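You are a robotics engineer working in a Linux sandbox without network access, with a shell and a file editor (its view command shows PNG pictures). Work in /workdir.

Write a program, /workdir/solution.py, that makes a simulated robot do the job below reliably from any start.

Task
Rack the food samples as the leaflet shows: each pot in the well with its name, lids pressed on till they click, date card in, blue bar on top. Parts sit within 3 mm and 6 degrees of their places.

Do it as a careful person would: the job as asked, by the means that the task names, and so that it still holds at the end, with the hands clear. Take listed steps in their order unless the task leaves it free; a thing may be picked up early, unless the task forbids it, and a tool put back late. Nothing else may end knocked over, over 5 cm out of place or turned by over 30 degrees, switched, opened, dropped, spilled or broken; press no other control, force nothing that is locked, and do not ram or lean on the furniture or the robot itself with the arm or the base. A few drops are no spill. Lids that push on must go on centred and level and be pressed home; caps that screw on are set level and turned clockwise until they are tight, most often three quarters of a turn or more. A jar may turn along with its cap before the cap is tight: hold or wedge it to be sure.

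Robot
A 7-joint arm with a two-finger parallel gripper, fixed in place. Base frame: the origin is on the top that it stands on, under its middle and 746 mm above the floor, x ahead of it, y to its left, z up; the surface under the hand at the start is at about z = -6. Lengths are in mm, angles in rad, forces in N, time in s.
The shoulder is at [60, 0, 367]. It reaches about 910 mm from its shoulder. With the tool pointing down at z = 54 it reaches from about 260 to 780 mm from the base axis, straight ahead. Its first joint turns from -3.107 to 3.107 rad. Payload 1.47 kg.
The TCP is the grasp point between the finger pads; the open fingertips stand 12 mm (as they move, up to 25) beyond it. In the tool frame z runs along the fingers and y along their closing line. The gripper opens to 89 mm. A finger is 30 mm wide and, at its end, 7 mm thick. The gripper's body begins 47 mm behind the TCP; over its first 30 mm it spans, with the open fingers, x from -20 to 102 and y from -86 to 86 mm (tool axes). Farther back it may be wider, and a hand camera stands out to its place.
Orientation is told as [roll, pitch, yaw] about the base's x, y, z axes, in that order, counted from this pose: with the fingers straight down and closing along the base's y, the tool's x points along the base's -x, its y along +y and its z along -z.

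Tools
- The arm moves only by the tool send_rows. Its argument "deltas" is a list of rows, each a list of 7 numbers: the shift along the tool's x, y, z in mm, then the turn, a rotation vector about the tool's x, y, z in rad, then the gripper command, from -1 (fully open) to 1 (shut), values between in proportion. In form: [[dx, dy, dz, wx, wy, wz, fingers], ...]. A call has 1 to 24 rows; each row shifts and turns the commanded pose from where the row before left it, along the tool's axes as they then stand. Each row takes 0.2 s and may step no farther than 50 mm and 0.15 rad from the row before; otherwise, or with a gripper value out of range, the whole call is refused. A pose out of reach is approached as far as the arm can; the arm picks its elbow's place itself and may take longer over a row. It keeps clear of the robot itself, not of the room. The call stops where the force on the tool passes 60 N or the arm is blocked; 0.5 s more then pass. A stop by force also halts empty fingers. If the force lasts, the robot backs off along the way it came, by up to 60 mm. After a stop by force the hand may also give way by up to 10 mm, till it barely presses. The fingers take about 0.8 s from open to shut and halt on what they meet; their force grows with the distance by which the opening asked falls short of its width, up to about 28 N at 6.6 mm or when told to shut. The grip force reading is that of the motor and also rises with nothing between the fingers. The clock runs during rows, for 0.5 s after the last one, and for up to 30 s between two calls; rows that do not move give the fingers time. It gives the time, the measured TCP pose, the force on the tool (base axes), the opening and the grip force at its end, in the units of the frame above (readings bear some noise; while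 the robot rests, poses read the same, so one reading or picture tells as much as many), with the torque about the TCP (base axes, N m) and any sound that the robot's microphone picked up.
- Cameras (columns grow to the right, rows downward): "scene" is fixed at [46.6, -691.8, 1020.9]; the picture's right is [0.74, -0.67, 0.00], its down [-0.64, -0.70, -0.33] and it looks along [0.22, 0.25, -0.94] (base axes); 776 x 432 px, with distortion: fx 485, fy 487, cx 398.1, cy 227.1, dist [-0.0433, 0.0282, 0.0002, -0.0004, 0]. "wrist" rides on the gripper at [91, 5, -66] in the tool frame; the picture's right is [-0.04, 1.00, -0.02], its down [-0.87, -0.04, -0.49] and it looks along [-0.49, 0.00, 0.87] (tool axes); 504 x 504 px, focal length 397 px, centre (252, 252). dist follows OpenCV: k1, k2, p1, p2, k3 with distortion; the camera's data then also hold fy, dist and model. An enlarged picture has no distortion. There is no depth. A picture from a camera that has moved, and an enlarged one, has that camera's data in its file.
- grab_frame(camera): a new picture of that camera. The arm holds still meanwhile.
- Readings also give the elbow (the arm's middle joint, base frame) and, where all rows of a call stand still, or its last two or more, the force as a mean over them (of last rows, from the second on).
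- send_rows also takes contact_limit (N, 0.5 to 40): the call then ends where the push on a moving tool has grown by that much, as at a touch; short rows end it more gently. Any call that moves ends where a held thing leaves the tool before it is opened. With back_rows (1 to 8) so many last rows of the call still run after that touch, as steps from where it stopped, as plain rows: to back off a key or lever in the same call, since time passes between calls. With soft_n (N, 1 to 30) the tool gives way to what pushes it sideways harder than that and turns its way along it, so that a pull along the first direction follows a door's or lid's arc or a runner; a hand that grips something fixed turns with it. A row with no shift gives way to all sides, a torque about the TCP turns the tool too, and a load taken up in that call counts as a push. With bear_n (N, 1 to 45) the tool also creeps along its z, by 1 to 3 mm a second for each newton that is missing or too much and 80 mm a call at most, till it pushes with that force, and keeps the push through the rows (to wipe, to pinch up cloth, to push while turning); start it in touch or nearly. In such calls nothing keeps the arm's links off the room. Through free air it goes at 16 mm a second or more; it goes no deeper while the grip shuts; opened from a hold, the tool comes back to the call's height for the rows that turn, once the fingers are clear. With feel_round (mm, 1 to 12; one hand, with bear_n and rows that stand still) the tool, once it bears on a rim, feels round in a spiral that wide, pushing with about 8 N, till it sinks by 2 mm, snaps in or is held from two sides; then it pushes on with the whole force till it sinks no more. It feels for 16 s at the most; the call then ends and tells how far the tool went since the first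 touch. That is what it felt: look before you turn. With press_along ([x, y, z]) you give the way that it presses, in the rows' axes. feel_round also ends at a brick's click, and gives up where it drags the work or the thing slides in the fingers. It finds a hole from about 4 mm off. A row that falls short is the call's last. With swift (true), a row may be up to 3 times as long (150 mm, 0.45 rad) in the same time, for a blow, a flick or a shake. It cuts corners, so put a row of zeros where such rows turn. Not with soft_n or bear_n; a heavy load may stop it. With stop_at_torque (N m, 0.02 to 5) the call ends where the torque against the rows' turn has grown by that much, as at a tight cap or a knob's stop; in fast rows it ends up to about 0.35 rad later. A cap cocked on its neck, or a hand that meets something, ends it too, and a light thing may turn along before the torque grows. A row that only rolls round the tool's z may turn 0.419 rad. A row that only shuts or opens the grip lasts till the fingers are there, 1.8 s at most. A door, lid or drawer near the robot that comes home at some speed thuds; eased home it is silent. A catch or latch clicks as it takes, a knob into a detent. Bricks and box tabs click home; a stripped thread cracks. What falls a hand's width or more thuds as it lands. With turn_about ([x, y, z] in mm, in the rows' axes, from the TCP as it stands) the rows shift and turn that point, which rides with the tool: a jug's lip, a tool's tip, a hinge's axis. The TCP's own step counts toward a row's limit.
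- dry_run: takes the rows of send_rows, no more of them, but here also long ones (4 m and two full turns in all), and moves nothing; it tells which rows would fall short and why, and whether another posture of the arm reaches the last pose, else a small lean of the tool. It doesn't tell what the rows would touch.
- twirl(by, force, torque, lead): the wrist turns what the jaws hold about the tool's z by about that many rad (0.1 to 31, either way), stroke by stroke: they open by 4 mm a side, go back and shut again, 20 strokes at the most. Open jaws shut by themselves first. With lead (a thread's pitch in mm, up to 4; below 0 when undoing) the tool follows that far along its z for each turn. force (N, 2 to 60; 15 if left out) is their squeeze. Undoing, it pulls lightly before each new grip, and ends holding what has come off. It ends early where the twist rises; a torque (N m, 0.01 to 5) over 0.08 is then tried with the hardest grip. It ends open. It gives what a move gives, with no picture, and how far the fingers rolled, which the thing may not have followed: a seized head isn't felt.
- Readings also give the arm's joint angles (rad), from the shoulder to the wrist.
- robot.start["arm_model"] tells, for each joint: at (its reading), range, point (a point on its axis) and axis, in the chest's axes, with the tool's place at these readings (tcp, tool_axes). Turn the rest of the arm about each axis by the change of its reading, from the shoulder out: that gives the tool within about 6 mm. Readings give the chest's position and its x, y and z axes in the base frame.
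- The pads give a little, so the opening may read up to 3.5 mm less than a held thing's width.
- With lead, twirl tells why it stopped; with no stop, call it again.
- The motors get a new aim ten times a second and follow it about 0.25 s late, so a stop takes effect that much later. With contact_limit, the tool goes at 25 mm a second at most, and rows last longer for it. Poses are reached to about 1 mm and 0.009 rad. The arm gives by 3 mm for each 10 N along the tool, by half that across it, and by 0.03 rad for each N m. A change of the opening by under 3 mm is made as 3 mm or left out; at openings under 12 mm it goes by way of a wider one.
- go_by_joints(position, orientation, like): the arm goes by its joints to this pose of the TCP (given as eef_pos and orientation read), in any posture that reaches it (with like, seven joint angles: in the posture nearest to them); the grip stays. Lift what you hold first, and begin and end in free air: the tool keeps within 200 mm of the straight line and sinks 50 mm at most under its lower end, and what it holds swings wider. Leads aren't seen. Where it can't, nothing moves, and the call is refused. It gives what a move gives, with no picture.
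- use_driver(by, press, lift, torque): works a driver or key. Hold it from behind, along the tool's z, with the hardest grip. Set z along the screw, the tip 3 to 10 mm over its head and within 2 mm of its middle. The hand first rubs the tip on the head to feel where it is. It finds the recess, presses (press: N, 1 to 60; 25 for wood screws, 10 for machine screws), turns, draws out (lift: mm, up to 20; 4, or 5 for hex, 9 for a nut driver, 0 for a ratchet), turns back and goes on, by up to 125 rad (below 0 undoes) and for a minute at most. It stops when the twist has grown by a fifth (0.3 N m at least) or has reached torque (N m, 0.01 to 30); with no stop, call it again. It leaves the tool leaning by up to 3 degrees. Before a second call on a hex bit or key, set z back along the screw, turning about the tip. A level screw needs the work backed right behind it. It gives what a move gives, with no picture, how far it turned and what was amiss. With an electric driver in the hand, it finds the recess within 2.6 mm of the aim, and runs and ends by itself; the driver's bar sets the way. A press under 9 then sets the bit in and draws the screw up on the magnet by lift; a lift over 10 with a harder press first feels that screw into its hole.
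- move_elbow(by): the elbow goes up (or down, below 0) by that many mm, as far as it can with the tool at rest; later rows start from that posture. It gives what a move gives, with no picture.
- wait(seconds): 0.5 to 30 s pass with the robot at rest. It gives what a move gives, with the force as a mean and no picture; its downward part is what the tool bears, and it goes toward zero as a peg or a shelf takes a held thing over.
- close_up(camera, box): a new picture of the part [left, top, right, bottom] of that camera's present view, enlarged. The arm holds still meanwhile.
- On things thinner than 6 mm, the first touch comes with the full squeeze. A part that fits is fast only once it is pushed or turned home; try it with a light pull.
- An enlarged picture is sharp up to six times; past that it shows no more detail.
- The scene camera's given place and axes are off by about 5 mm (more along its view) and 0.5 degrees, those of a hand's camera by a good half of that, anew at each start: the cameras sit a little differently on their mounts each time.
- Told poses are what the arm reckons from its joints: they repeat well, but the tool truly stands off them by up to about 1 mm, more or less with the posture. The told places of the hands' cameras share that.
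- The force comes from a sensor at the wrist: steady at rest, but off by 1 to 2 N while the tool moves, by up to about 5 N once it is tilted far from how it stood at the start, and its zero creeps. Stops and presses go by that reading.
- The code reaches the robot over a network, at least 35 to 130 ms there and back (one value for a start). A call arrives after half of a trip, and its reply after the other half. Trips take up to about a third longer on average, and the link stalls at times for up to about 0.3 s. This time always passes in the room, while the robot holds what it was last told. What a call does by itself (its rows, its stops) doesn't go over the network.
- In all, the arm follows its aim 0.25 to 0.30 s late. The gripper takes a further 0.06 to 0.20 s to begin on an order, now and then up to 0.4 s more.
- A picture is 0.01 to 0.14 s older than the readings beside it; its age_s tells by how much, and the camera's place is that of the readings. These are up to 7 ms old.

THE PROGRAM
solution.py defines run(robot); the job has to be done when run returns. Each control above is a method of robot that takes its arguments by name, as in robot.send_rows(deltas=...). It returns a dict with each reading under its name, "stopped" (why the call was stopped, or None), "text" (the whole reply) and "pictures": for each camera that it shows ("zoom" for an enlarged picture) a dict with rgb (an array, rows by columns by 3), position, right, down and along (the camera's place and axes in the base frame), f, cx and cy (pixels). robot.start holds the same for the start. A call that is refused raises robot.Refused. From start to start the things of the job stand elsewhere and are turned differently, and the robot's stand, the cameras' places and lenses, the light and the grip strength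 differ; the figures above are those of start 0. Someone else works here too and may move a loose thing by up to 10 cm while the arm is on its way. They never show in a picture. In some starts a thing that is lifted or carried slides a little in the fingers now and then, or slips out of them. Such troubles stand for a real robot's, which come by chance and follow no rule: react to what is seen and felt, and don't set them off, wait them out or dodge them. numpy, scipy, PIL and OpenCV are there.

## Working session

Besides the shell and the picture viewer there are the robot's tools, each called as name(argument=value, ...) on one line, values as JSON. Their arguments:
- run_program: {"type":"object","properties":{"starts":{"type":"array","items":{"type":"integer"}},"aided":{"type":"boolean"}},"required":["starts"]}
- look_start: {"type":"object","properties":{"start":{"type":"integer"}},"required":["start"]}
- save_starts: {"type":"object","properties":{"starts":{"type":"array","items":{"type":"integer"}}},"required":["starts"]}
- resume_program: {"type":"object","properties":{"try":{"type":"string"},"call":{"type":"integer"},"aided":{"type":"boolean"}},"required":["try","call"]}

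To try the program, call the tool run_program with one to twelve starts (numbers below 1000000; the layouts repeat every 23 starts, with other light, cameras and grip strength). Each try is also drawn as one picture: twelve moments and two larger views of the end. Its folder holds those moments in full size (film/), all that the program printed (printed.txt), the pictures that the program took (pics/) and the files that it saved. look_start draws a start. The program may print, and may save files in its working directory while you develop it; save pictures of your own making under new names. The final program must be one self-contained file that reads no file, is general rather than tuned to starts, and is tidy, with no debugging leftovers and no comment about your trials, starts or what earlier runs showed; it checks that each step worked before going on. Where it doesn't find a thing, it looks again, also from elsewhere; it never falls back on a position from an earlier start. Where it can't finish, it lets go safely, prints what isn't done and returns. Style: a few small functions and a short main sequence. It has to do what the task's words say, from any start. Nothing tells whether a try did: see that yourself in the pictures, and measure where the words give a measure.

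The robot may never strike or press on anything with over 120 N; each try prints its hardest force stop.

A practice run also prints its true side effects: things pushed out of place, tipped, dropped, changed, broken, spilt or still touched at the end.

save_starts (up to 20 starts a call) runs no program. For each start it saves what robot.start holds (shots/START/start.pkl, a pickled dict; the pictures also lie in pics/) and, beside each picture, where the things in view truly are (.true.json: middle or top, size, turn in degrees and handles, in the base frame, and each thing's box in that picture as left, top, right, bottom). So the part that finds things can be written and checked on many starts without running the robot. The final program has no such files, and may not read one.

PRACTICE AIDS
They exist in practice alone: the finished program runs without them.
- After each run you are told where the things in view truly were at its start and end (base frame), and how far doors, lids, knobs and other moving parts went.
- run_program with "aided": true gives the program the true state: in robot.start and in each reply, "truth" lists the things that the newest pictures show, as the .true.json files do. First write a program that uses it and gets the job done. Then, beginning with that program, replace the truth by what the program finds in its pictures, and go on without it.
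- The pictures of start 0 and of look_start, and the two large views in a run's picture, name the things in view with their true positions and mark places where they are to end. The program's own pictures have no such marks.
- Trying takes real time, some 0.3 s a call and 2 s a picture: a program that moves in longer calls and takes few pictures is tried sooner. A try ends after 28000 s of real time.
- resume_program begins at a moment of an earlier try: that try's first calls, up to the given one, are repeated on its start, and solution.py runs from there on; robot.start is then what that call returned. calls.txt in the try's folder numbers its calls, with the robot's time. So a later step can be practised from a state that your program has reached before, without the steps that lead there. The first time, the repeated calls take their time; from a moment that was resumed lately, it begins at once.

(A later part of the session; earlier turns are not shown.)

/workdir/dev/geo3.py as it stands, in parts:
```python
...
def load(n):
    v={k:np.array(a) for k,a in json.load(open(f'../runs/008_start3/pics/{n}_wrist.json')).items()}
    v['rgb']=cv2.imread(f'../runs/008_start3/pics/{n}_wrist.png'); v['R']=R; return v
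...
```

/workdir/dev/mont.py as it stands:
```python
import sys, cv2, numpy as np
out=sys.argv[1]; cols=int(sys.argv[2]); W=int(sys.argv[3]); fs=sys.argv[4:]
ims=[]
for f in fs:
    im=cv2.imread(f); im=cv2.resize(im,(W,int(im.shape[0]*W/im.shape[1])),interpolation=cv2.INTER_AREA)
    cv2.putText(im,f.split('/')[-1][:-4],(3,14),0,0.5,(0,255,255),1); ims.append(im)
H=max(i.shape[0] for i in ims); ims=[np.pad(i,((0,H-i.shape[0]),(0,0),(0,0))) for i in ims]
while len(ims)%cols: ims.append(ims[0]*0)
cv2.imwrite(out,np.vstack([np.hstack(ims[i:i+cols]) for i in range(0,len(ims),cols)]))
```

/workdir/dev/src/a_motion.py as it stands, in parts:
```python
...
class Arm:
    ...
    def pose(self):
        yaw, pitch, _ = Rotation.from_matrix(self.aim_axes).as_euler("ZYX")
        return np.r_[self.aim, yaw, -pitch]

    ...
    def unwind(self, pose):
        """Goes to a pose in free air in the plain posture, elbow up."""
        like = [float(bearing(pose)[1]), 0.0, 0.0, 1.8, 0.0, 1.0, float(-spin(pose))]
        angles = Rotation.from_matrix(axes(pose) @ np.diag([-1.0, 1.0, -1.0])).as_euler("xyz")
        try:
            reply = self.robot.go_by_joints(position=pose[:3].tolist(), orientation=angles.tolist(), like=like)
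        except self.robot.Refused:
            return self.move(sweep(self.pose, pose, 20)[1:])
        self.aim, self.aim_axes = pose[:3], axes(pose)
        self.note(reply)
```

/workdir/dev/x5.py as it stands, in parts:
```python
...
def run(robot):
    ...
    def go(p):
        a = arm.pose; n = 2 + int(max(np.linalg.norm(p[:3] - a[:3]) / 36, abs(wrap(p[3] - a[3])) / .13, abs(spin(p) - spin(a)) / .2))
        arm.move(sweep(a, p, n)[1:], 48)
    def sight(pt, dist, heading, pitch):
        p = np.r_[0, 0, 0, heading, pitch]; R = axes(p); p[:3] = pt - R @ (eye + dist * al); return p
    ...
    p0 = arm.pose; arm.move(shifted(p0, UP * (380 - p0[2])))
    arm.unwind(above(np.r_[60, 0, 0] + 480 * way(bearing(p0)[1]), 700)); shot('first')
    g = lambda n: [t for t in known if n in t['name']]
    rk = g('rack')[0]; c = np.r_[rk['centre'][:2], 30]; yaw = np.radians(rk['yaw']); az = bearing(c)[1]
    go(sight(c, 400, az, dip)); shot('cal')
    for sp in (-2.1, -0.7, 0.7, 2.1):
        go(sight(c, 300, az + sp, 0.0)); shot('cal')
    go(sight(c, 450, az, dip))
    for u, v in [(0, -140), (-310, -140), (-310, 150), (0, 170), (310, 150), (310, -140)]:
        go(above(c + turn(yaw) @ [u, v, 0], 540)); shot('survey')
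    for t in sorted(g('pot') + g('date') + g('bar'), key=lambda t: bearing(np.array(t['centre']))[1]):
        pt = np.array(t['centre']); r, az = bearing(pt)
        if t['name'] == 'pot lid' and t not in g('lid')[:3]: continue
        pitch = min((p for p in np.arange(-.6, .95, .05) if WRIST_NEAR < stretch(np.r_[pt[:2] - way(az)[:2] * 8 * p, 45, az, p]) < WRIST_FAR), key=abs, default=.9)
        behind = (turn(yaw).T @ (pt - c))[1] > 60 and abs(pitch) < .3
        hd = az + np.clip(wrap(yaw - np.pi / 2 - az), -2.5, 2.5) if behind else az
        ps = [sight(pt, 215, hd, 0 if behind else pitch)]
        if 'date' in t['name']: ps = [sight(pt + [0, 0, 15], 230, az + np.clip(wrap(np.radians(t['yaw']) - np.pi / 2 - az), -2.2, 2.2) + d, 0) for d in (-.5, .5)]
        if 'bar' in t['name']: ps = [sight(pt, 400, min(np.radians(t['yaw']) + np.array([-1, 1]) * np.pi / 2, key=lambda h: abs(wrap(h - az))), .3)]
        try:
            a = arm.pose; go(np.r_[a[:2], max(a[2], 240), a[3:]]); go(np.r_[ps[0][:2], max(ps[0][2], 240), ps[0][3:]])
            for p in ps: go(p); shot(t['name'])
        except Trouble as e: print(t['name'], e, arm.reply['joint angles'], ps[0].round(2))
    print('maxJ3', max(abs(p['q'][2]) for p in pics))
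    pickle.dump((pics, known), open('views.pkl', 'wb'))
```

run_program(starts=[15,21,16,12], aided=true)

```text
start 15: the program ran to its end; ended at 118 s after 91 calls; force stops 0; side effects: none; picture: runs/010_start15/film.png
truly, at the start (base frame, mm): sample rack middle [516.0, 282.0, 41.0], turned -121.0 degrees; stew sample pot middle [295.0, 287.0, 25.0], turned 45.0 degrees; rice sample pot middle [636.0, 247.0, 25.0], turned -176.0 degrees; peas sample pot middle [314.0, 460.0, 25.0], turned 96.0 degrees; beetroot sample pot middle [807.0, 401.0, 25.0], turned -8.0 degrees; custard sample pot middle [691.0, 503.0, 25.0], turned 134.0 degrees; date card middle [541.0, 64.0, 56.0], turned -103.0 degrees; keeper bar middle [411.0, 291.0, 13.0], turned -119.0 degrees; pot lid middle [320.0, 93.0, 4.0], turned -50.0 degrees; pot lid middle [331.0, -41.0, 4.0], turned 26.0 degrees; pot lid middle [429.0, -102.0, 4.0], turned -49.0 degrees; pot lid middle [184.0, 269.0, 4.0], turned 0.0 degrees; pot lid middle [402.0, 35.0, 4.0], turned -43.0 degrees
truly, at the end (base frame, mm): sample rack middle [516.0, 282.0, 41.0], turned -121.0 degrees; stew sample pot middle [295.0, 287.0, 25.0], turned 45.0 degrees; rice sample pot middle [636.0, 247.0, 25.0], turned -176.0 degrees; peas sample pot middle [314.0, 460.0, 25.0], turned 96.0 degrees; beetroot sample pot middle [807.0, 401.0, 25.0], turned -8.0 degrees; custard sample pot middle [691.0, 503.0, 25.0], turned 134.0 degrees; date card middle [541.0, 64.0, 56.0], turned -103.0 degrees; keeper bar middle [411.0, 291.0, 13.0], turned -119.0 degrees; pot lid middle [320.0, 93.0, 4.0], turned -50.0 degrees; pot lid middle [331.0, -41.0, 4.0], turned 26.0 degrees; pot lid middle [429.0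, -102.0, 4.0], turned -49.0 degrees; pot lid middle [184.0, 269.0, 4.0], turned 0.0 degrees; pot lid middle [402.0, 35.0, 4.0], turned -43.0 degrees
maxJ3 1.082

start 21: the program ran to its end; ended at 116 s after 84 calls; force stops 0; side effects: none; picture: runs/010_start21/film.png
truly, at the start (base frame, mm): sample rack middle [141.0, -383.0, 41.0], turned -95.0 degrees; stew sample pot middle [304.0, -363.0, 25.0], turned 144.0 degrees; rice sample pot middle [-32.0, -338.0, 25.0], turned -26.0 degrees; peas sample pot middle [257.0, -64.0, 25.0], turned -39.0 degrees; beetroot sample pot middle [153.0, 24.0, 25.0], turned 83.0 degrees; custard sample pot middle [306.0, -244.0, 25.0], turned 88.0 degrees; date card middle [282.0, -516.0, 55.0], turned -116.0 degrees; keeper bar middle [38.0, -354.0, 13.0], turned -92.0 degrees; pot lid middle [-90.0, -530.0, 5.0], turned 101.0 degrees; pot lid middle [154.0, -624.0, 5.0], turned 57.0 degrees; pot lid middle [-47.0, -687.0, 5.0], turned 87.0 degrees; pot lid middle [126.0, -710.0, 5.0], turned -144.0 degrees; pot lid middle [52.0, -596.0, 5.0], turned -63.0 degrees; card stand middle [284.0, -517.0, 10.0], turned -116.0 degrees; leaflet middle [458.0, -261.0, 125.0], turned -88.0 degrees
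truly, at the end (base frame, mm): sample rack middle [141.0, -383.0, 41.0], turned -95.0 degrees; stew sample pot middle [304.0, -363.0, 25.0], turned 144.0 degrees; rice sample pot middle [-32.0, -338.0, 25.0], turned -26.0 degrees; peas sample pot middle [257.0, -64.0, 25.0], turned -39.0 degrees; beetroot sample pot middle [153.0, 24.0, 25.0], turned 83.0 degrees; custard sample pot middle [306.0, -244.0, 25.0], turned 88.0 degrees; date card middle [282.0, -516.0, 55.0], turned -116.0 degrees; keeper bar middle [38.0, -354.0, 13.0], turned -92.0 degrees; pot lid middle [-90.0, -530.0, 5.0], turned 101.0 degrees; pot lid middle [154.0, -624.0, 5.0], turned 57.0 degrees; pot lid middle [-47.0, -687.0, 5.0], turned 87.0 degrees; pot lid middle [126.0, -710.0, 5.0], turned -144.0 degrees; pot lid middle [52.0, -596.0, 5.0], turned -63.0 degrees; leaflet middle [458.0, -261.0, 125.0], turned -88.0 degrees
rice sample pot the hand did not arrive (None) [-3.07, 2.044, 2.119, 2.339, -1.581, 2.278, 0.965] [ -52.4  -371.07  134.92   -1.84    0.  ]
pot lid the hand did not arrive (None) [-1.895, 1.438, 1.957, 0.325, -1.895, 1.82, 0.147] [ -63.6  -722.13  114.92   -1.73    0.  ]
peas sample pot the hand did not arrive (None) [0.23, -1.36, -0.984, 3.163, -0.983, 1.351, 3.06] [218.17 -65.57 134.92  -2.81   0.  ]
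maxJ3 2.658

start 16: the program ran to its end; ended at 122 s after 92 calls; force stops 0; side effects: none; picture: runs/010_start16/film.png
truly, at the start (base frame, mm): sample rack middle [335.0, 397.0, 41.0], turned 16.0 degrees; stew sample pot middle [368.0, 157.0, 23.0], turned 149.0 degrees; rice sample pot middle [66.0, 255.0, 23.0], turned 6.0 degrees; peas sample pot middle [379.0, 238.0, 23.0], turned -148.0 degrees; beetroot sample pot middle [236.0, 498.0, 23.0], turned 115.0 degrees; custard sample pot middle [-8.0, 452.0, 23.0], turned 125.0 degrees; date card middle [494.0, 569.0, 56.0], turned 14.0 degrees; keeper bar middle [375.0, 294.0, 10.0], turned 12.0 degrees; pot lid middle [521.0, 192.0, 0.0], turned -34.0 degrees; pot lid middle [611.0, 280.0, 0.0], turned 77.0 degrees; pot lid middle [318.0, 536.0, 0.0], turned -156.0 degrees; pot lid middle [681.0, 499.0, 0.0], turned 4.0 degrees; pot lid middle [731.0, 417.0, 0.0], turned -150.0 degrees; card stand middle [495.0, 566.0, 6.0], turned 14.0 degrees
truly, at the end (base frame, mm): sample rack middle [335.0, 397.0, 41.0], turned 16.0 degrees; stew sample pot middle [368.0, 157.0, 23.0], turned 149.0 degrees; rice sample pot middle [66.0, 255.0, 23.0], turned 6.0 degrees; peas sample pot middle [379.0, 238.0, 23.0], turned -148.0 degrees; beetroot sample pot middle [236.0, 498.0, 23.0], turned 115.0 degrees; custard sample pot middle [-8.0, 452.0, 23.0], turned 125.0 degrees; date card middle [494.0, 569.0, 56.0], turned 14.0 degrees; keeper bar middle [375.0, 294.0, 10.0], turned 12.0 degrees; pot lid middle [521.0, 192.0, 0.0], turned -34.0 degrees; pot lid middle [611.0, 280.0, 0.0], turned 77.0 degrees; pot lid middle [318.0, 536.0, 0.0], turned -156.0 degrees; pot lid middle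 [681.0, 499.0, 0.0], turned 4.0 degrees; pot lid middle [731.0, 417.0, 0.0], turned -150.0 degrees; leaflet middle [277.0, 694.0, 136.0], turned 14.0 degrees
maxJ3 2.752

start 12: the program ran to its end; ended at 123 s after 92 calls; force stops 0; side effects: none; picture: runs/010_start12/film.png
truly, at the start (base frame, mm): sample rack middle [294.0, 318.0, 41.0], turned -1.0 degrees; stew sample pot middle [-8.0, 273.0, 25.0], turned -145.0 degrees; rice sample pot middle [198.0, 451.0, 25.0], turned 133.0 degrees; peas sample pot middle [89.0, 424.0, 25.0], turned 167.0 degrees; beetroot sample pot middle [302.0, 77.0, 25.0], turned 88.0 degrees; custard sample pot middle [-66.0, 367.0, 25.0], turned -116.0 degrees; date card middle [358.0, 517.0, 54.0], turned 14.0 degrees; keeper bar middle [255.0, 193.0, 14.0], turned 14.0 degrees; pot lid middle [586.0, 272.0, 6.0], turned 141.0 degrees; pot lid middle [694.0, 245.0, 6.0], turned -151.0 degrees; pot lid middle [600.0, 187.0, 6.0], turned -68.0 degrees; pot lid middle [662.0, 357.0, 6.0], turned -161.0 degrees; pot lid middle [496.0, 540.0, 6.0], turned -41.0 degrees; leaflet middle [210.0, 645.0, 123.0], turned 4.0 degrees
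truly, at the end (base frame, mm): sample rack middle [294.0, 318.0, 41.0], turned -1.0 degrees; stew sample pot middle [-8.0, 273.0, 25.0], turned -145.0 degrees; rice sample pot middle [198.0, 451.0, 25.0], turned 133.0 degrees; peas sample pot middle [89.0, 424.0, 25.0], turned 167.0 degrees; beetroot sample pot middle [302.0, 77.0, 25.0], turned 88.0 degrees; custard sample pot middle [-66.0, 367.0, 25.0], turned -116.0 degrees; date card middle [358.0, 517.0, 54.0], turned 14.0 degrees; keeper bar middle [255.0, 193.0, 14.0], turned 14.0 degrees; pot lid middle [586.0, 272.0, 6.0], turned 141.0 degrees; pot lid middle [694.0, 245.0, 6.0], turned -151.0 degrees; pot lid middle [600.0, 187.0, 6.0], turned -68.0 degrees; pot lid middle [662.0, 357.0, 6.0], turned -161.0 degrees; pot lid middle [496.0, 540.0, 6.0], turned -41.0 degrees; leaflet middle [210.0, 645.0, 123.0], turned 4.0 degrees
maxJ3 0.791
```

```bash
cd /workdir
python3 - <<'E'
import pickle, numpy as np
np.set_printoptions(suppress=True,precision=2,linewidth=200)
for s in (21,16):
    pics,known=pickle.load(open(f'runs/010_start{s}/views.pkl','rb'))
    for p in pics[:16]: print(p['tag'][:6],p['at'].round(),np.array(p['q']))
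E
python3 dev/mont.py dev/m.png 5 320 $(ls runs/010_start16/pics/*wrist.png | sed -n '2,21p')
```

```text
first [  99. -448.  596.] [-1.45 -0.47 -0.05  1.96  0.04  1.05 -0.1 ]
cal [ 114. -356.  326.] [-1.52 -0.79  0.12  2.94  0.29  0.4  -0.27]
cal [  65. -341.  210.] [-2.43 -0.37  0.9   2.65  0.41  0.78  1.59]
cal [  87. -451.  210.] [-2.46  0.2   0.96  2.26 -0.23  0.78  0.72]
cal [ 199. -448.  210.] [-2.4   0.4   1.18  2.19 -0.5   0.86 -0.24]
cal [ 214. -338.  210.] [-2.91  0.62  1.78  2.51 -0.78  0.95 -1.29]
survey [ -28. -379.  440.] [-3.06  1.71  2.52  2.37 -1.41  2.05  0.93]
survey [-132. -312.  453.] [-3.06  1.69  2.66  2.12 -1.3   2.44  1.07]
survey [ 401. -146.  449.] [-1.9   1.37  2.42  2.23 -1.08  1.84  0.84]
survey [ 270. -386.  436.] [-2.42  1.65  2.38  2.36 -1.54  1.83  0.85]
survey [ 220. -657.  434.] [-2.21  1.56  2.15  1.65 -1.95  1.62  0.61]
survey [ -49. -644.  436.] [-2.6   1.6   2.23  1.67 -1.95  1.75  0.6 ]
pot li [-110. -563.  115.] [-2.79  1.78  1.74  1.63 -1.77  1.75  0.65]
keeper [ -20. -332.  306.] [-2.96  1.69  2.21  2.39 -1.33  2.35  2.57]
pot li [ 150. -662.  115.] [-2.06  1.75  1.83  1.16 -1.84  1.74  0.47]
date c [ 256. -476.  193.] [-0.81  0.35 -0.4   2.04  0.19  0.79  2.55]
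first [410. 271. 595.] [ 0.62 -0.47  0.01  1.93  0.07  1.12 -0.14]
cal [332. 352. 326.] [ 0.79 -0.39  0.14  2.66  0.22  0.32 -0.22]
cal [351. 326. 217.] [ 0.12  0.07  0.73  2.33 -0.07  0.77  2.03]
cal [408. 400. 217.] [ 0.14  0.45  0.79  1.94 -0.4   0.92  0.87]
cal [344. 469. 217.] [ 0.17  0.64  1.01  1.84 -0.63  1.03 -0.22]
cal [266. 419. 217.] [-0.19  0.7   1.44  2.16 -0.83  1.05 -1.36]
survey [376. 223. 437.] [-1.75  0.89  2.56  2.49 -0.66  0.98  0.43]
survey [126. 352. 455.] [-1.22  0.63  2.75  2.24 -0.25  1.29  0.14]
survey [ 33. 421. 435.] [-1.04  0.65  2.74  2.48 -0.36  0.74  0.18]
survey [303. 512. 435.] [-1.12  0.14  2.27  2.05 -0.13  0.63  0.03]
survey [525. 497. 430.] [-1.52 -0.35  2.24  1.76  0.64  0.46 -0.48]
survey [650. 299. 435.] [-1.8  -0.38  2.11  1.66  0.56  0.75 -0.4 ]
pot li [548. 191. 116.] [-2.   -0.71  2.32  1.98  0.74  0.78 -0.52]
pot li [639. 281. 116.] [-2.18 -1.01  2.4   1.38  0.73  1.02 -0.4 ]
stew s [396. 159. 138.] [-0.77  0.19  1.16  2.6  -0.37  0.5   0.24]
peas s [406. 244. 138.] [-1.49 -0.39  2.15  2.39  0.58  0.61 -0.45]
```

View /workdir/dev/m.png

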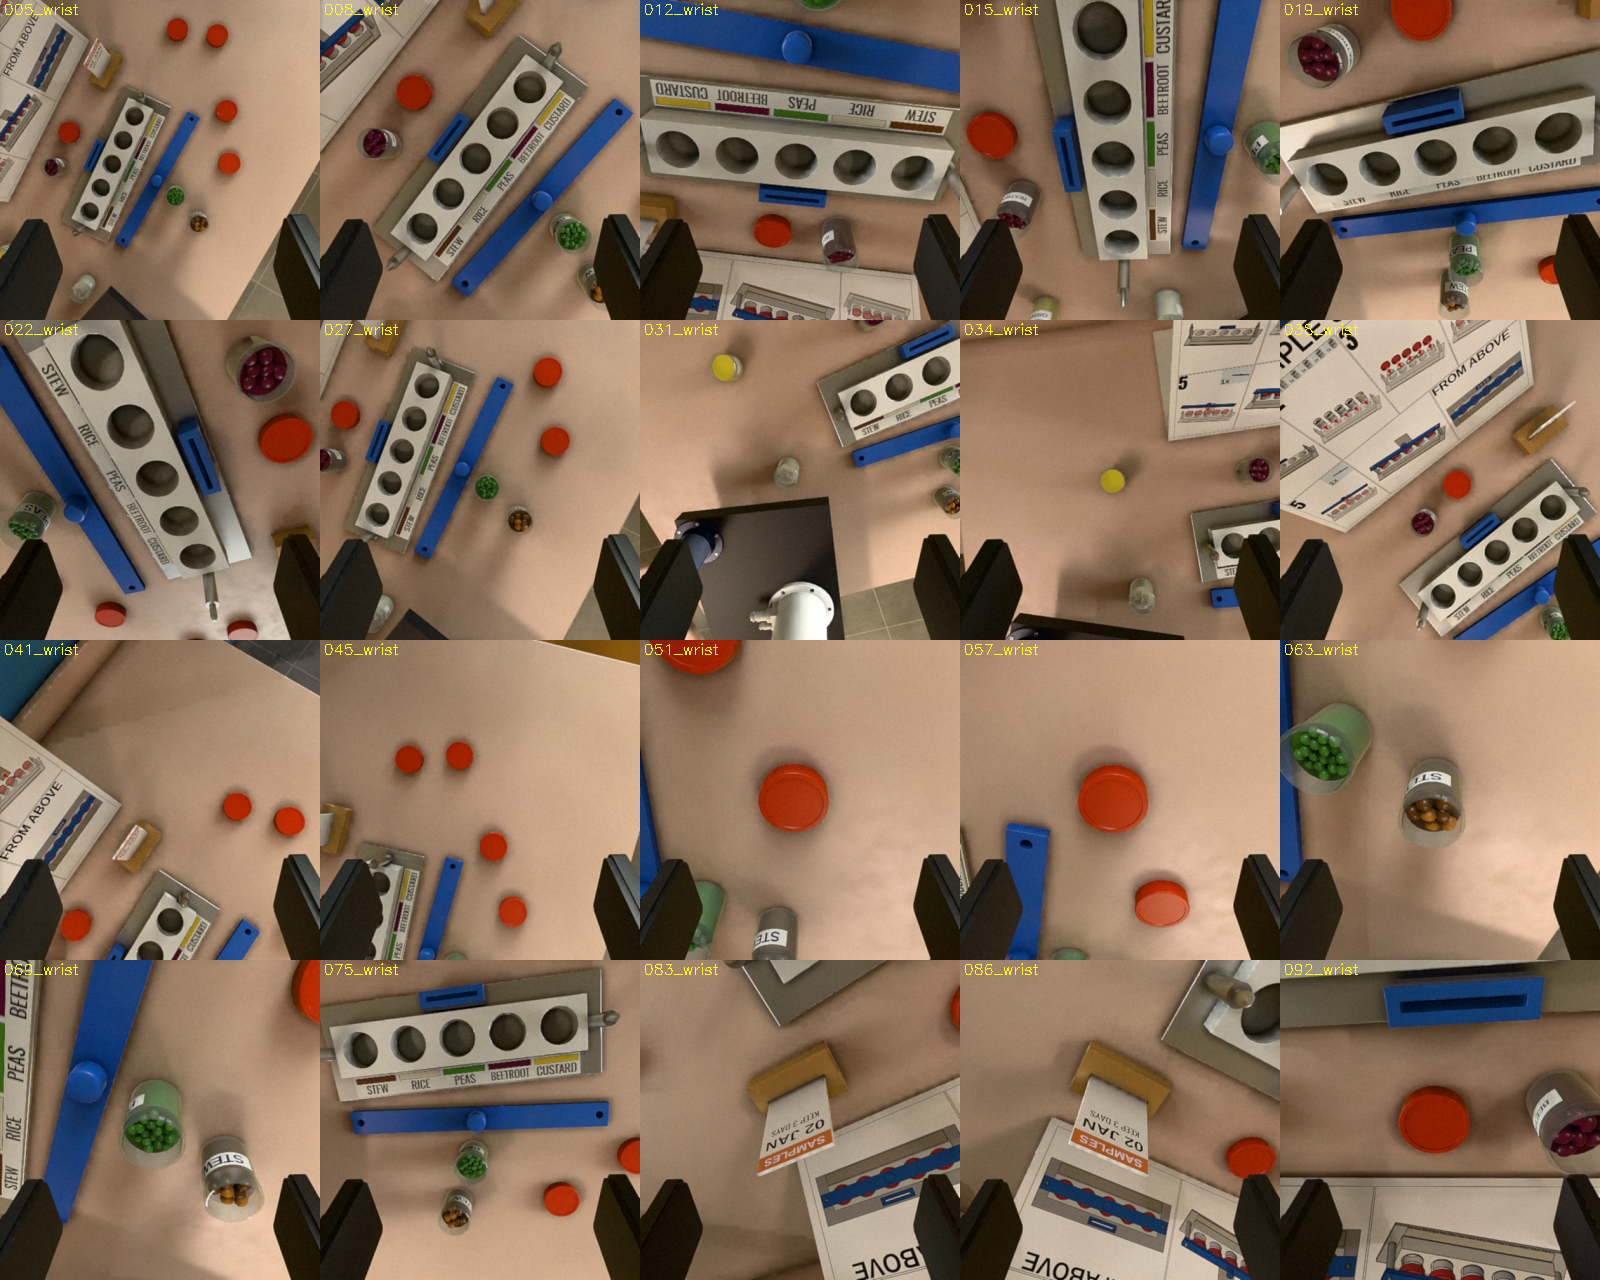

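```bash
cd /workdir
python3 - <<'E'
s=open('dev/x5.py').read()
a=s.index("        a = arm.pose; n = 2"); b=s.index("    def sight")
s=s[:a]+"        t=arm.reply['time']; arm.unwind(p)\n        if np.linalg.norm(arm.at-p[:3])>2 or abs(arm.reply['joint angles'][2])>.25 or arm.reply['stopped']: print('off',p.round(1),arm.at,arm.reply['joint angles'],arm.reply['stopped'])\n"+s[b:]
s=s.replace("[(0, -140), (-310, -140), (-310, 150), (0, 170), (310, 150), (310, -140)]","[(0, -150), (-330, -130), (-330, 130), (0, 170), (300, 130), (300, -150)]").replace("540","600").replace("    print('maxJ3', max(abs(p['q'][2]) for p in pics))\n","")
s=s.replace("    pickle.dump","    robot.close_up(camera='wrist',box=[0,0,84,84])\n    pickle.dump")
open('dev/x5.py','w').write(s)
m=open('dev/src/a_motion.py').read().replace("except self.robot.Refused:\n","except self.robot.Refused as e:\n            print('refused', pose.round(1), e)\n")
open('solution.py','w').write(m+s)
E
```

```text
(no output)
```

run_program(starts=[0,1,2,4,5,6,8,10,14,18,22,44], aided=true)

```text
start 0: the program ran to its end; ended at 110 s after 95 calls; force stops 0; side effects: none; picture: runs/011_start0/film.png
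truly, at the start (base frame, mm): sample rack middle [253.0, -333.0, 40.0], turned -79.0 degrees; stew sample pot middle [359.0, -131.0, 23.0], turned 37.0 degrees; peas sample pot middle [352.0, -231.0, 23.0], turned -46.0 degrees; beetroot sample pot middle [26.0, -331.0, 23.0], turned -102.0 degrees; custard sample pot middle [426.0, 1.0, 23.0], turned 34.0 degrees; date card middle [411.0, -461.0, 55.0], turned -103.0 degrees; keeper bar middle [115.0, -350.0, 10.0], turned -77.0 degrees; pot lid middle [46.0, -435.0, 1.0], turned -53.0 degrees; pot lid middle [331.0, -614.0, 1.0], turned -14.0 degrees; pot lid middle [126.0, -572.0, 1.0], turned -23.0 degrees; pot lid middle [434.0, -730.0, 1.0], turned -56.0 degrees; pot lid middle [110.0, -724.0, 1.0], turned 114.0 degrees; card stand middle [409.0, -460.0, 6.0], turned -103.0 degrees
truly, at the end (base frame, mm): sample rack middle [253.0, -333.0, 40.0], turned -79.0 degrees; stew sample pot middle [359.0, -131.0, 23.0], turned 37.0 degrees; rice sample pot middle [192.0, -103.0, 23.0], turned -99.0 degrees; peas sample pot middle [352.0, -231.0, 23.0], turned -46.0 degrees; beetroot sample pot middle [26.0, -331.0, 23.0], turned -102.0 degrees; custard sample pot middle [426.0, 1.0, 23.0], turned 34.0 degrees; date card middle [411.0, -461.0, 55.0], turned -103.0 degrees; keeper bar middle [115.0, -350.0, 10.0], turned -77.0 degrees; pot lid middle [46.0, -435.0, 1.0], turned -53.0 degrees; pot lid middle [331.0, -614.0, 1.0], turned -14.0 degrees; pot lid middle [126.0, -572.0, 1.0], turned -23.0 degrees; pot lid middle [434.0, -730.0, 1.0], turned -56.0 degrees; pot lid middle [110.0, -724.0, 1.0], turned 114.0 degrees; leaflet middle [560.0, -321.0, 131.0], turned -86.0 degrees
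  0. ] [ 197.  -336.8  225.4] [-1.473, -0.208, 0.29, 2.573, 0.087, 0.768, 1.897] None
off [ 3.071e+02 -3.483e+02  2.254e+02 -3.000e-01  0.000e+00] [ 307.4 -348.7  225.2] [-1.208, 0.007, 0.255, 2.349, -0.009, 0.785, -0.6] None
refused [ 232.6 -291.   377.9   -1.     0.5] it found no way there; nothing moved
off [ 232.6 -291.   377.9   -1.     0.5] [ 232.4 -291.   378.1] [-1.51, -0.984, 0.41, 2.768, 0.559, 0.848, -0.415] None
refused [ 1.097e+02 -3.693e+02  5.035e+02 -1.400e+00  4.000e-01] it found no way there; nothing moved
off [ 1.097e+02 -3.693e+02  5.035e+02 -1.400e+00  4.000e-01] [ 108.3 -369.4  503.2] [-1.885, -0.698, 0.291, 2.243, 0.278, 1.185, -0.234] None
off [ 1.587e+02 -6.096e+02  4.978e+02 -1.400e+00  5.000e-01] [ 156.7 -610.1  498.5] [-1.365, 0.096, -0.052, 1.632, 0.01, 0.902, -0.005] None
off [  49.7 -449.6  122.2   -1.6    0. ] [  49.8 -449.8  121.9] [-1.105, 0.351, -0.471, 2.313, 0.316, 0.538, -0.227] None
off [ 9.950e+01 -3.573e+02  3.110e+02 -2.900e+00  3.000e-01] [  99.3 -357.3  310.9] [-0.927, -0.372, -0.335, 2.449, -0.464, 1.121, 1.899] None
off [ 9.950e+01 -3.573e+02  3.110e+02 -2.900e+00  3.000e-01] [  99.2 -357.3  310.8] [-0.929, -0.37, -0.333, 2.449, -0.464, 1.121, 1.897] None
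off [ 9.950e+01 -3.573e+02  3.110e+02 -2.900e+00  3.000e-01] [  99.2 -357.4  310.8] [-0.929, -0.37, -0.333, 2.449, -0.464, 1.121, 1.897] None
off [ 389.7 -454.6  240.    -3.6    0. ] [ 389.  -454.6  239.7] [-0.639, 0.412, -0.347, 1.784, 0.159, 0.976, 2.569] None
off [ 389.7 -454.6  204.3   -3.6    0. ] [ 389.5 -454.6  203.8] [-0.695, 0.457, -0.281, 1.817, 0.152, 0.89, 2.573] None
off [ 2.248e+02 -1.233e+02  2.400e+02 -7.000e-01 -2.000e-01] [ 224.1 -122.9  239.7] [0.229, -0.993, -0.84, 2.82, -0.607, 1.388, 0.602] None
off [ 2.248e+02 -1.233e+02  1.389e+02 -7.000e-01 -2.000e-01] [ 224.5 -123.5  138.6] [0.314, -0.663, -1.171, 2.937, -0.803, 0.927, 0.595] None
off [ 2.248e+02 -1.233e+02  2.400e+02 -7.000e-01 -2.000e-01] [ 225.1 -122.9  240. ] [0.227, -0.991, -0.836, 2.82, -0.606, 1.386, 0.606] None
off [ 345.8 -138.4  240.    -2.9    0. ] [ 346.2 -138.1  239.4] [-1.251, -0.553, 0.803, 2.674, 0.489, 0.935, 2.079] None
off [ 345.8 -138.4  144.2   -2.9    0. ] [ 345.  -138.1  144.5] [-0.941, -0.126, 0.52, 2.793, 0.138, 0.461, 2.365] None
off [ 345.8 -138.4  240.    -2.9   -0. ] [ 345.3 -138.4  240.6] [-1.25, -0.562, 0.798, 2.679, 0.494, 0.935, 2.072] None
off [416.9 -11.1 240.   -2.5   0. ] [417.4 -10.9 240.1] [-0.602, -0.295, 0.569, 2.567, 0.209, 0.838, 2.306] None

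start 1: the program crashed; ended at 36 s after 25 calls; force stops 0; side effects: none; picture: runs/011_start1/film.png
truly, at the start (base frame, mm): sample rack middle [294.0, 355.0, 36.0], turned 6.0 degrees; stew sample pot middle [235.0, 512.0, 19.0], turned 119.0 degrees; rice sample pot middle [-163.0, 350.0, 19.0], turned 47.0 degrees; peas sample pot middle [66.0, 283.0, 19.0], turned -46.0 degrees; beetroot sample pot middle [310.0, 115.0, 19.0], turned 87.0 degrees; custard sample pot middle [-25.0, 351.0, 19.0], turned 128.0 degrees; date card middle [343.0, 503.0, 51.0], turned 32.0 degrees; keeper bar middle [266.0, 237.0, 7.0], turned -2.0 degrees; pot lid middle [405.0, 115.0, -2.0], turned -101.0 degrees; pot lid middle [508.0, 412.0, -2.0], turned 46.0 degrees; pot lid middle [569.0, 284.0, -2.0], turned -96.0 degrees; pot lid middle [539.0, 515.0, -2.0], turned 88.0 degrees; pot lid middle [662.0, 390.0, -2.0], turned -147.0 degrees; card stand middle [342.0, 505.0, 3.0], turned 32.0 degrees; leaflet middle [139.0, 641.0, 125.0], turned 11.0 degrees
truly, at the end (base frame, mm): sample rack middle [294.0, 355.0, 36.0], turned 6.0 degrees; stew sample pot middle [235.0, 512.0, 19.0], turned 119.0 degrees; rice sample pot middle [-163.0, 350.0, 19.0], turned 47.0 degrees; peas sample pot middle [66.0, 283.0, 19.0], turned -46.0 degrees; beetroot sample pot middle [310.0, 115.0, 19.0], turned 87.0 degrees; custard sample pot middle [-25.0, 351.0, 19.0], turned 128.0 degrees; date card middle [343.0, 503.0, 51.0], turned 32.0 degrees; keeper bar middle [266.0, 237.0, 7.0], turned -2.0 degrees; pot lid middle [405.0, 115.0, -2.0], turned -101.0 degrees; pot lid middle [508.0, 412.0, -2.0], turned 46.0 degrees; pot lid middle [569.0, 284.0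, -2.0], turned -96.0 degrees; pot lid middle [539.0, 515.0, -2.0], turned 88.0 degrees; pot lid middle [662.0, 390.0, -2.0], turned -147.0 degrees
off [251.  339.3 323.    1.    0.6] [250.8 339.1 322.8] [0.408, -0.801, 0.766, 2.806, 0.991, 0.494, -0.6] None
off [248.7 340.8 373.    1.    0.6] [248.9 340.8 373.1] [1.667, -0.829, -0.555, 2.721, -0.848, 0.672, 0.702] None
refused [-1.170e+02  3.174e+02  5.098e+02  2.000e+00  3.000e-01] it found no way there; nothing moved
Traceback (most recent call last):
  File "solution.py", line 153, in unwind
    reply = self.robot.go_by_joints(position=pose[:3].tolist(), orientation=angles.tolist(), like=like)
Refused: it found no way there; nothing moved

During handling of the above exception, another exception occurred:

Traceback (most recent call last):
  File "solution.py", line 192, in run
    go(above(c + turn(yaw) @ [u, v, 0], 600)); shot('survey')
    ~~^^^^^^^^^^^^^^^^^^^^^^^^^^^^^^^^^^^^^^^
  File "solution.py", line 176, in go
    t=arm.reply['time']; arm.unwind(p)
                         ~~~~~~~~~~^^^
  File "solution.py", line 156, in unwind
    return self.move(sweep(self.pose, pose, 20)[1:])
           ~~~~~~~~~^^^^^^^^^^^^^^^^^^^^^^^^^^^^^^^^
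  File "solution.py", line 133, in move
    raise Trouble(f"the hand did not arrive ({stopped})")
<run_path>.Trouble: the hand did not arrive (None)

start 2: the program ran to its end; ended at 109 s after 93 calls; force stops 0; side effects: none; picture: runs/011_start2/film.png
truly, at the start (base frame, mm): sample rack middle [202.0, -401.0, 40.0], turned -92.0 degrees; stew sample pot middle [75.0, -154.0, 23.0], turned -6.0 degrees; rice sample pot middle [345.0, -162.0, 23.0], turned 45.0 degrees; peas sample pot middle [315.0, -300.0, 23.0], turned -69.0 degrees; beetroot sample pot middle [108.0, -248.0, 23.0], turned -74.0 degrees; custard sample pot middle [201.0, -103.0, 23.0], turned -81.0 degrees; date card middle [321.0, -550.0, 55.0], turned -94.0 degrees; keeper bar middle [11.0, -497.0, 10.0], turned -106.0 degrees; pot lid middle [280.0, -643.0, 1.0], turned -123.0 degrees; pot lid middle [147.0, -764.0, 1.0], turned 53.0 degrees; pot lid middle [54.0, -625.0, 1.0], turned 96.0 degrees; pot lid middle [346.0, -720.0, 1.0], turned -61.0 degrees; pot lid middle [343.0, -391.0, 1.0], turned 61.0 degrees; card stand middle [319.0, -550.0, 6.0], turned -94.0 degrees; leaflet middle [501.0, -297.0, 131.0], turned -98.0 degrees
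truly, at the end (base frame, mm): sample rack middle [202.0, -401.0, 40.0], turned -92.0 degrees; stew sample pot middle [75.0, -154.0, 23.0], turned -6.0 degrees; rice sample pot middle [345.0, -162.0, 23.0], turned 45.0 degrees; peas sample pot middle [315.0, -300.0, 23.0], turned -69.0 degrees; beetroot sample pot middle [108.0, -248.0, 23.0], turned -74.0 degrees; custard sample pot middle [201.0, -103.0, 23.0], turned -81.0 degrees; date card middle [321.0, -550.0, 55.0], turned -94.0 degrees; keeper bar middle [11.0, -497.0, 10.0], turned -106.0 degrees; pot lid middle [280.0, -643.0, 1.0], turned -123.0 degrees; pot lid middle [147.0, -764.0, 1.0], turned 53.0 degrees; pot lid middle [54.0, -625.0, 1.0], turned 96.0 degrees; pot lid middle [346.0, -720.0, 1.0], turned -61.0 degrees; pot lid middle [343.0, -391.0, 1.0], turned 61.0 degrees; leaflet middle [501.0, -297.0, 131.0], turned -98.0 degrees; card stand middle [319.0, -550.0, 6.0], turned -94.0 degrees
off [ 218.3 -358.8  329.8   -1.2    0.6] [ 218.3 -358.4  329.3] [-0.515, -0.749, -0.663, 2.759, -0.946, 0.585, 0.766] None
off [ 221.1 -357.8  379.7   -1.2    0.6] [ 221.1 -357.6  380. ] [-0.429, -0.85, -0.618, 2.66, -0.867, 0.784, 0.731] None
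refused [ 9.370e+01 -3.907e+02  5.015e+02 -1.600e+00  5.000e-01] it found no way there; nothing moved
off [ 9.370e+01 -3.907e+02  5.015e+02 -1.600e+00  5.000e-01] [  94.9 -390.2  501.2] [-0.407, -0.935, -0.6, 2.272, -0.831, 1.304, 0.759] None
off [ 333.4 -618.   496.8   -1.2    0.7] [ 332.9 -618.7  496.3] [-1.407, 0.222, 0.297, 1.574, -0.173, 0.696, 0.171] None
off [ 9.920e+01 -2.137e+02  2.400e+02 -1.500e+00 -2.000e-01] [  99.  -213.1  239.9] [-0.452, -0.913, -0.909, 2.752, -0.579, 1.379, 0.648] None
off [ 9.920e+01 -2.137e+02  2.400e+02 -1.500e+00 -2.000e-01] [  99.4 -213.7  239.9] [-0.454, -0.915, -0.908, 2.754, -0.581, 1.377, 0.644] None
off [ 132.5 -278.3  240.    -1.4    0. ] [ 132.6 -277.5  240. ] [-0.515, -0.731, -0.803, 2.761, -0.602, 1.025, 0.55] None
off [ 132.5 -278.3  138.1   -1.4    0. ] [ 132.7 -278.5  138.1] [-0.504, -0.264, -0.923, 2.875, -0.475, 0.475, 0.394] None
off [ 132.5 -278.3  240.    -1.4    0. ] [ 132.1 -278.3  240.1] [-0.517, -0.733, -0.808, 2.759, -0.602, 1.023, 0.543] None
off [ 2.531e+02 -1.184e+02  2.400e+02 -6.000e-01 -1.000e-01] [ 253.  -118.7  239.8] [0.34, -0.967, -0.873, 2.798, -0.639, 1.323, 0.656] None
off [ 2.531e+02 -1.184e+02  1.317e+02 -6.000e-01 -1.000e-01] [ 253.1 -119.2  131.9] [-1.3, -0.379, 0.88, 2.948, 0.522, 0.667, -0.293] None
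off [ 2.531e+02 -1.184e+02  2.400e+02 -6.000e-01 -1.000e-01] [ 253.  -118.6  240.2] [0.335, -0.967, -0.867, 2.8, -0.637, 1.321, 0.66] None
off [ 313.2 -184.5  240.    -3.     0. ] [ 313.  -185.   239.9] [-1.272, -0.511, 0.646, 2.7, 0.386, 0.899, 2.084] None
off [ 313.2 -184.5  138.1   -3.     0. ] [ 313.  -184.3  137.9] [-0.874, -0.099, 0.257, 2.808, 0.07, 0.431, 2.334] None

start 4: the program ran to its end; ended at 110 s after 91 calls; force stops 0; side effects: none; picture: runs/011_start4/film.png
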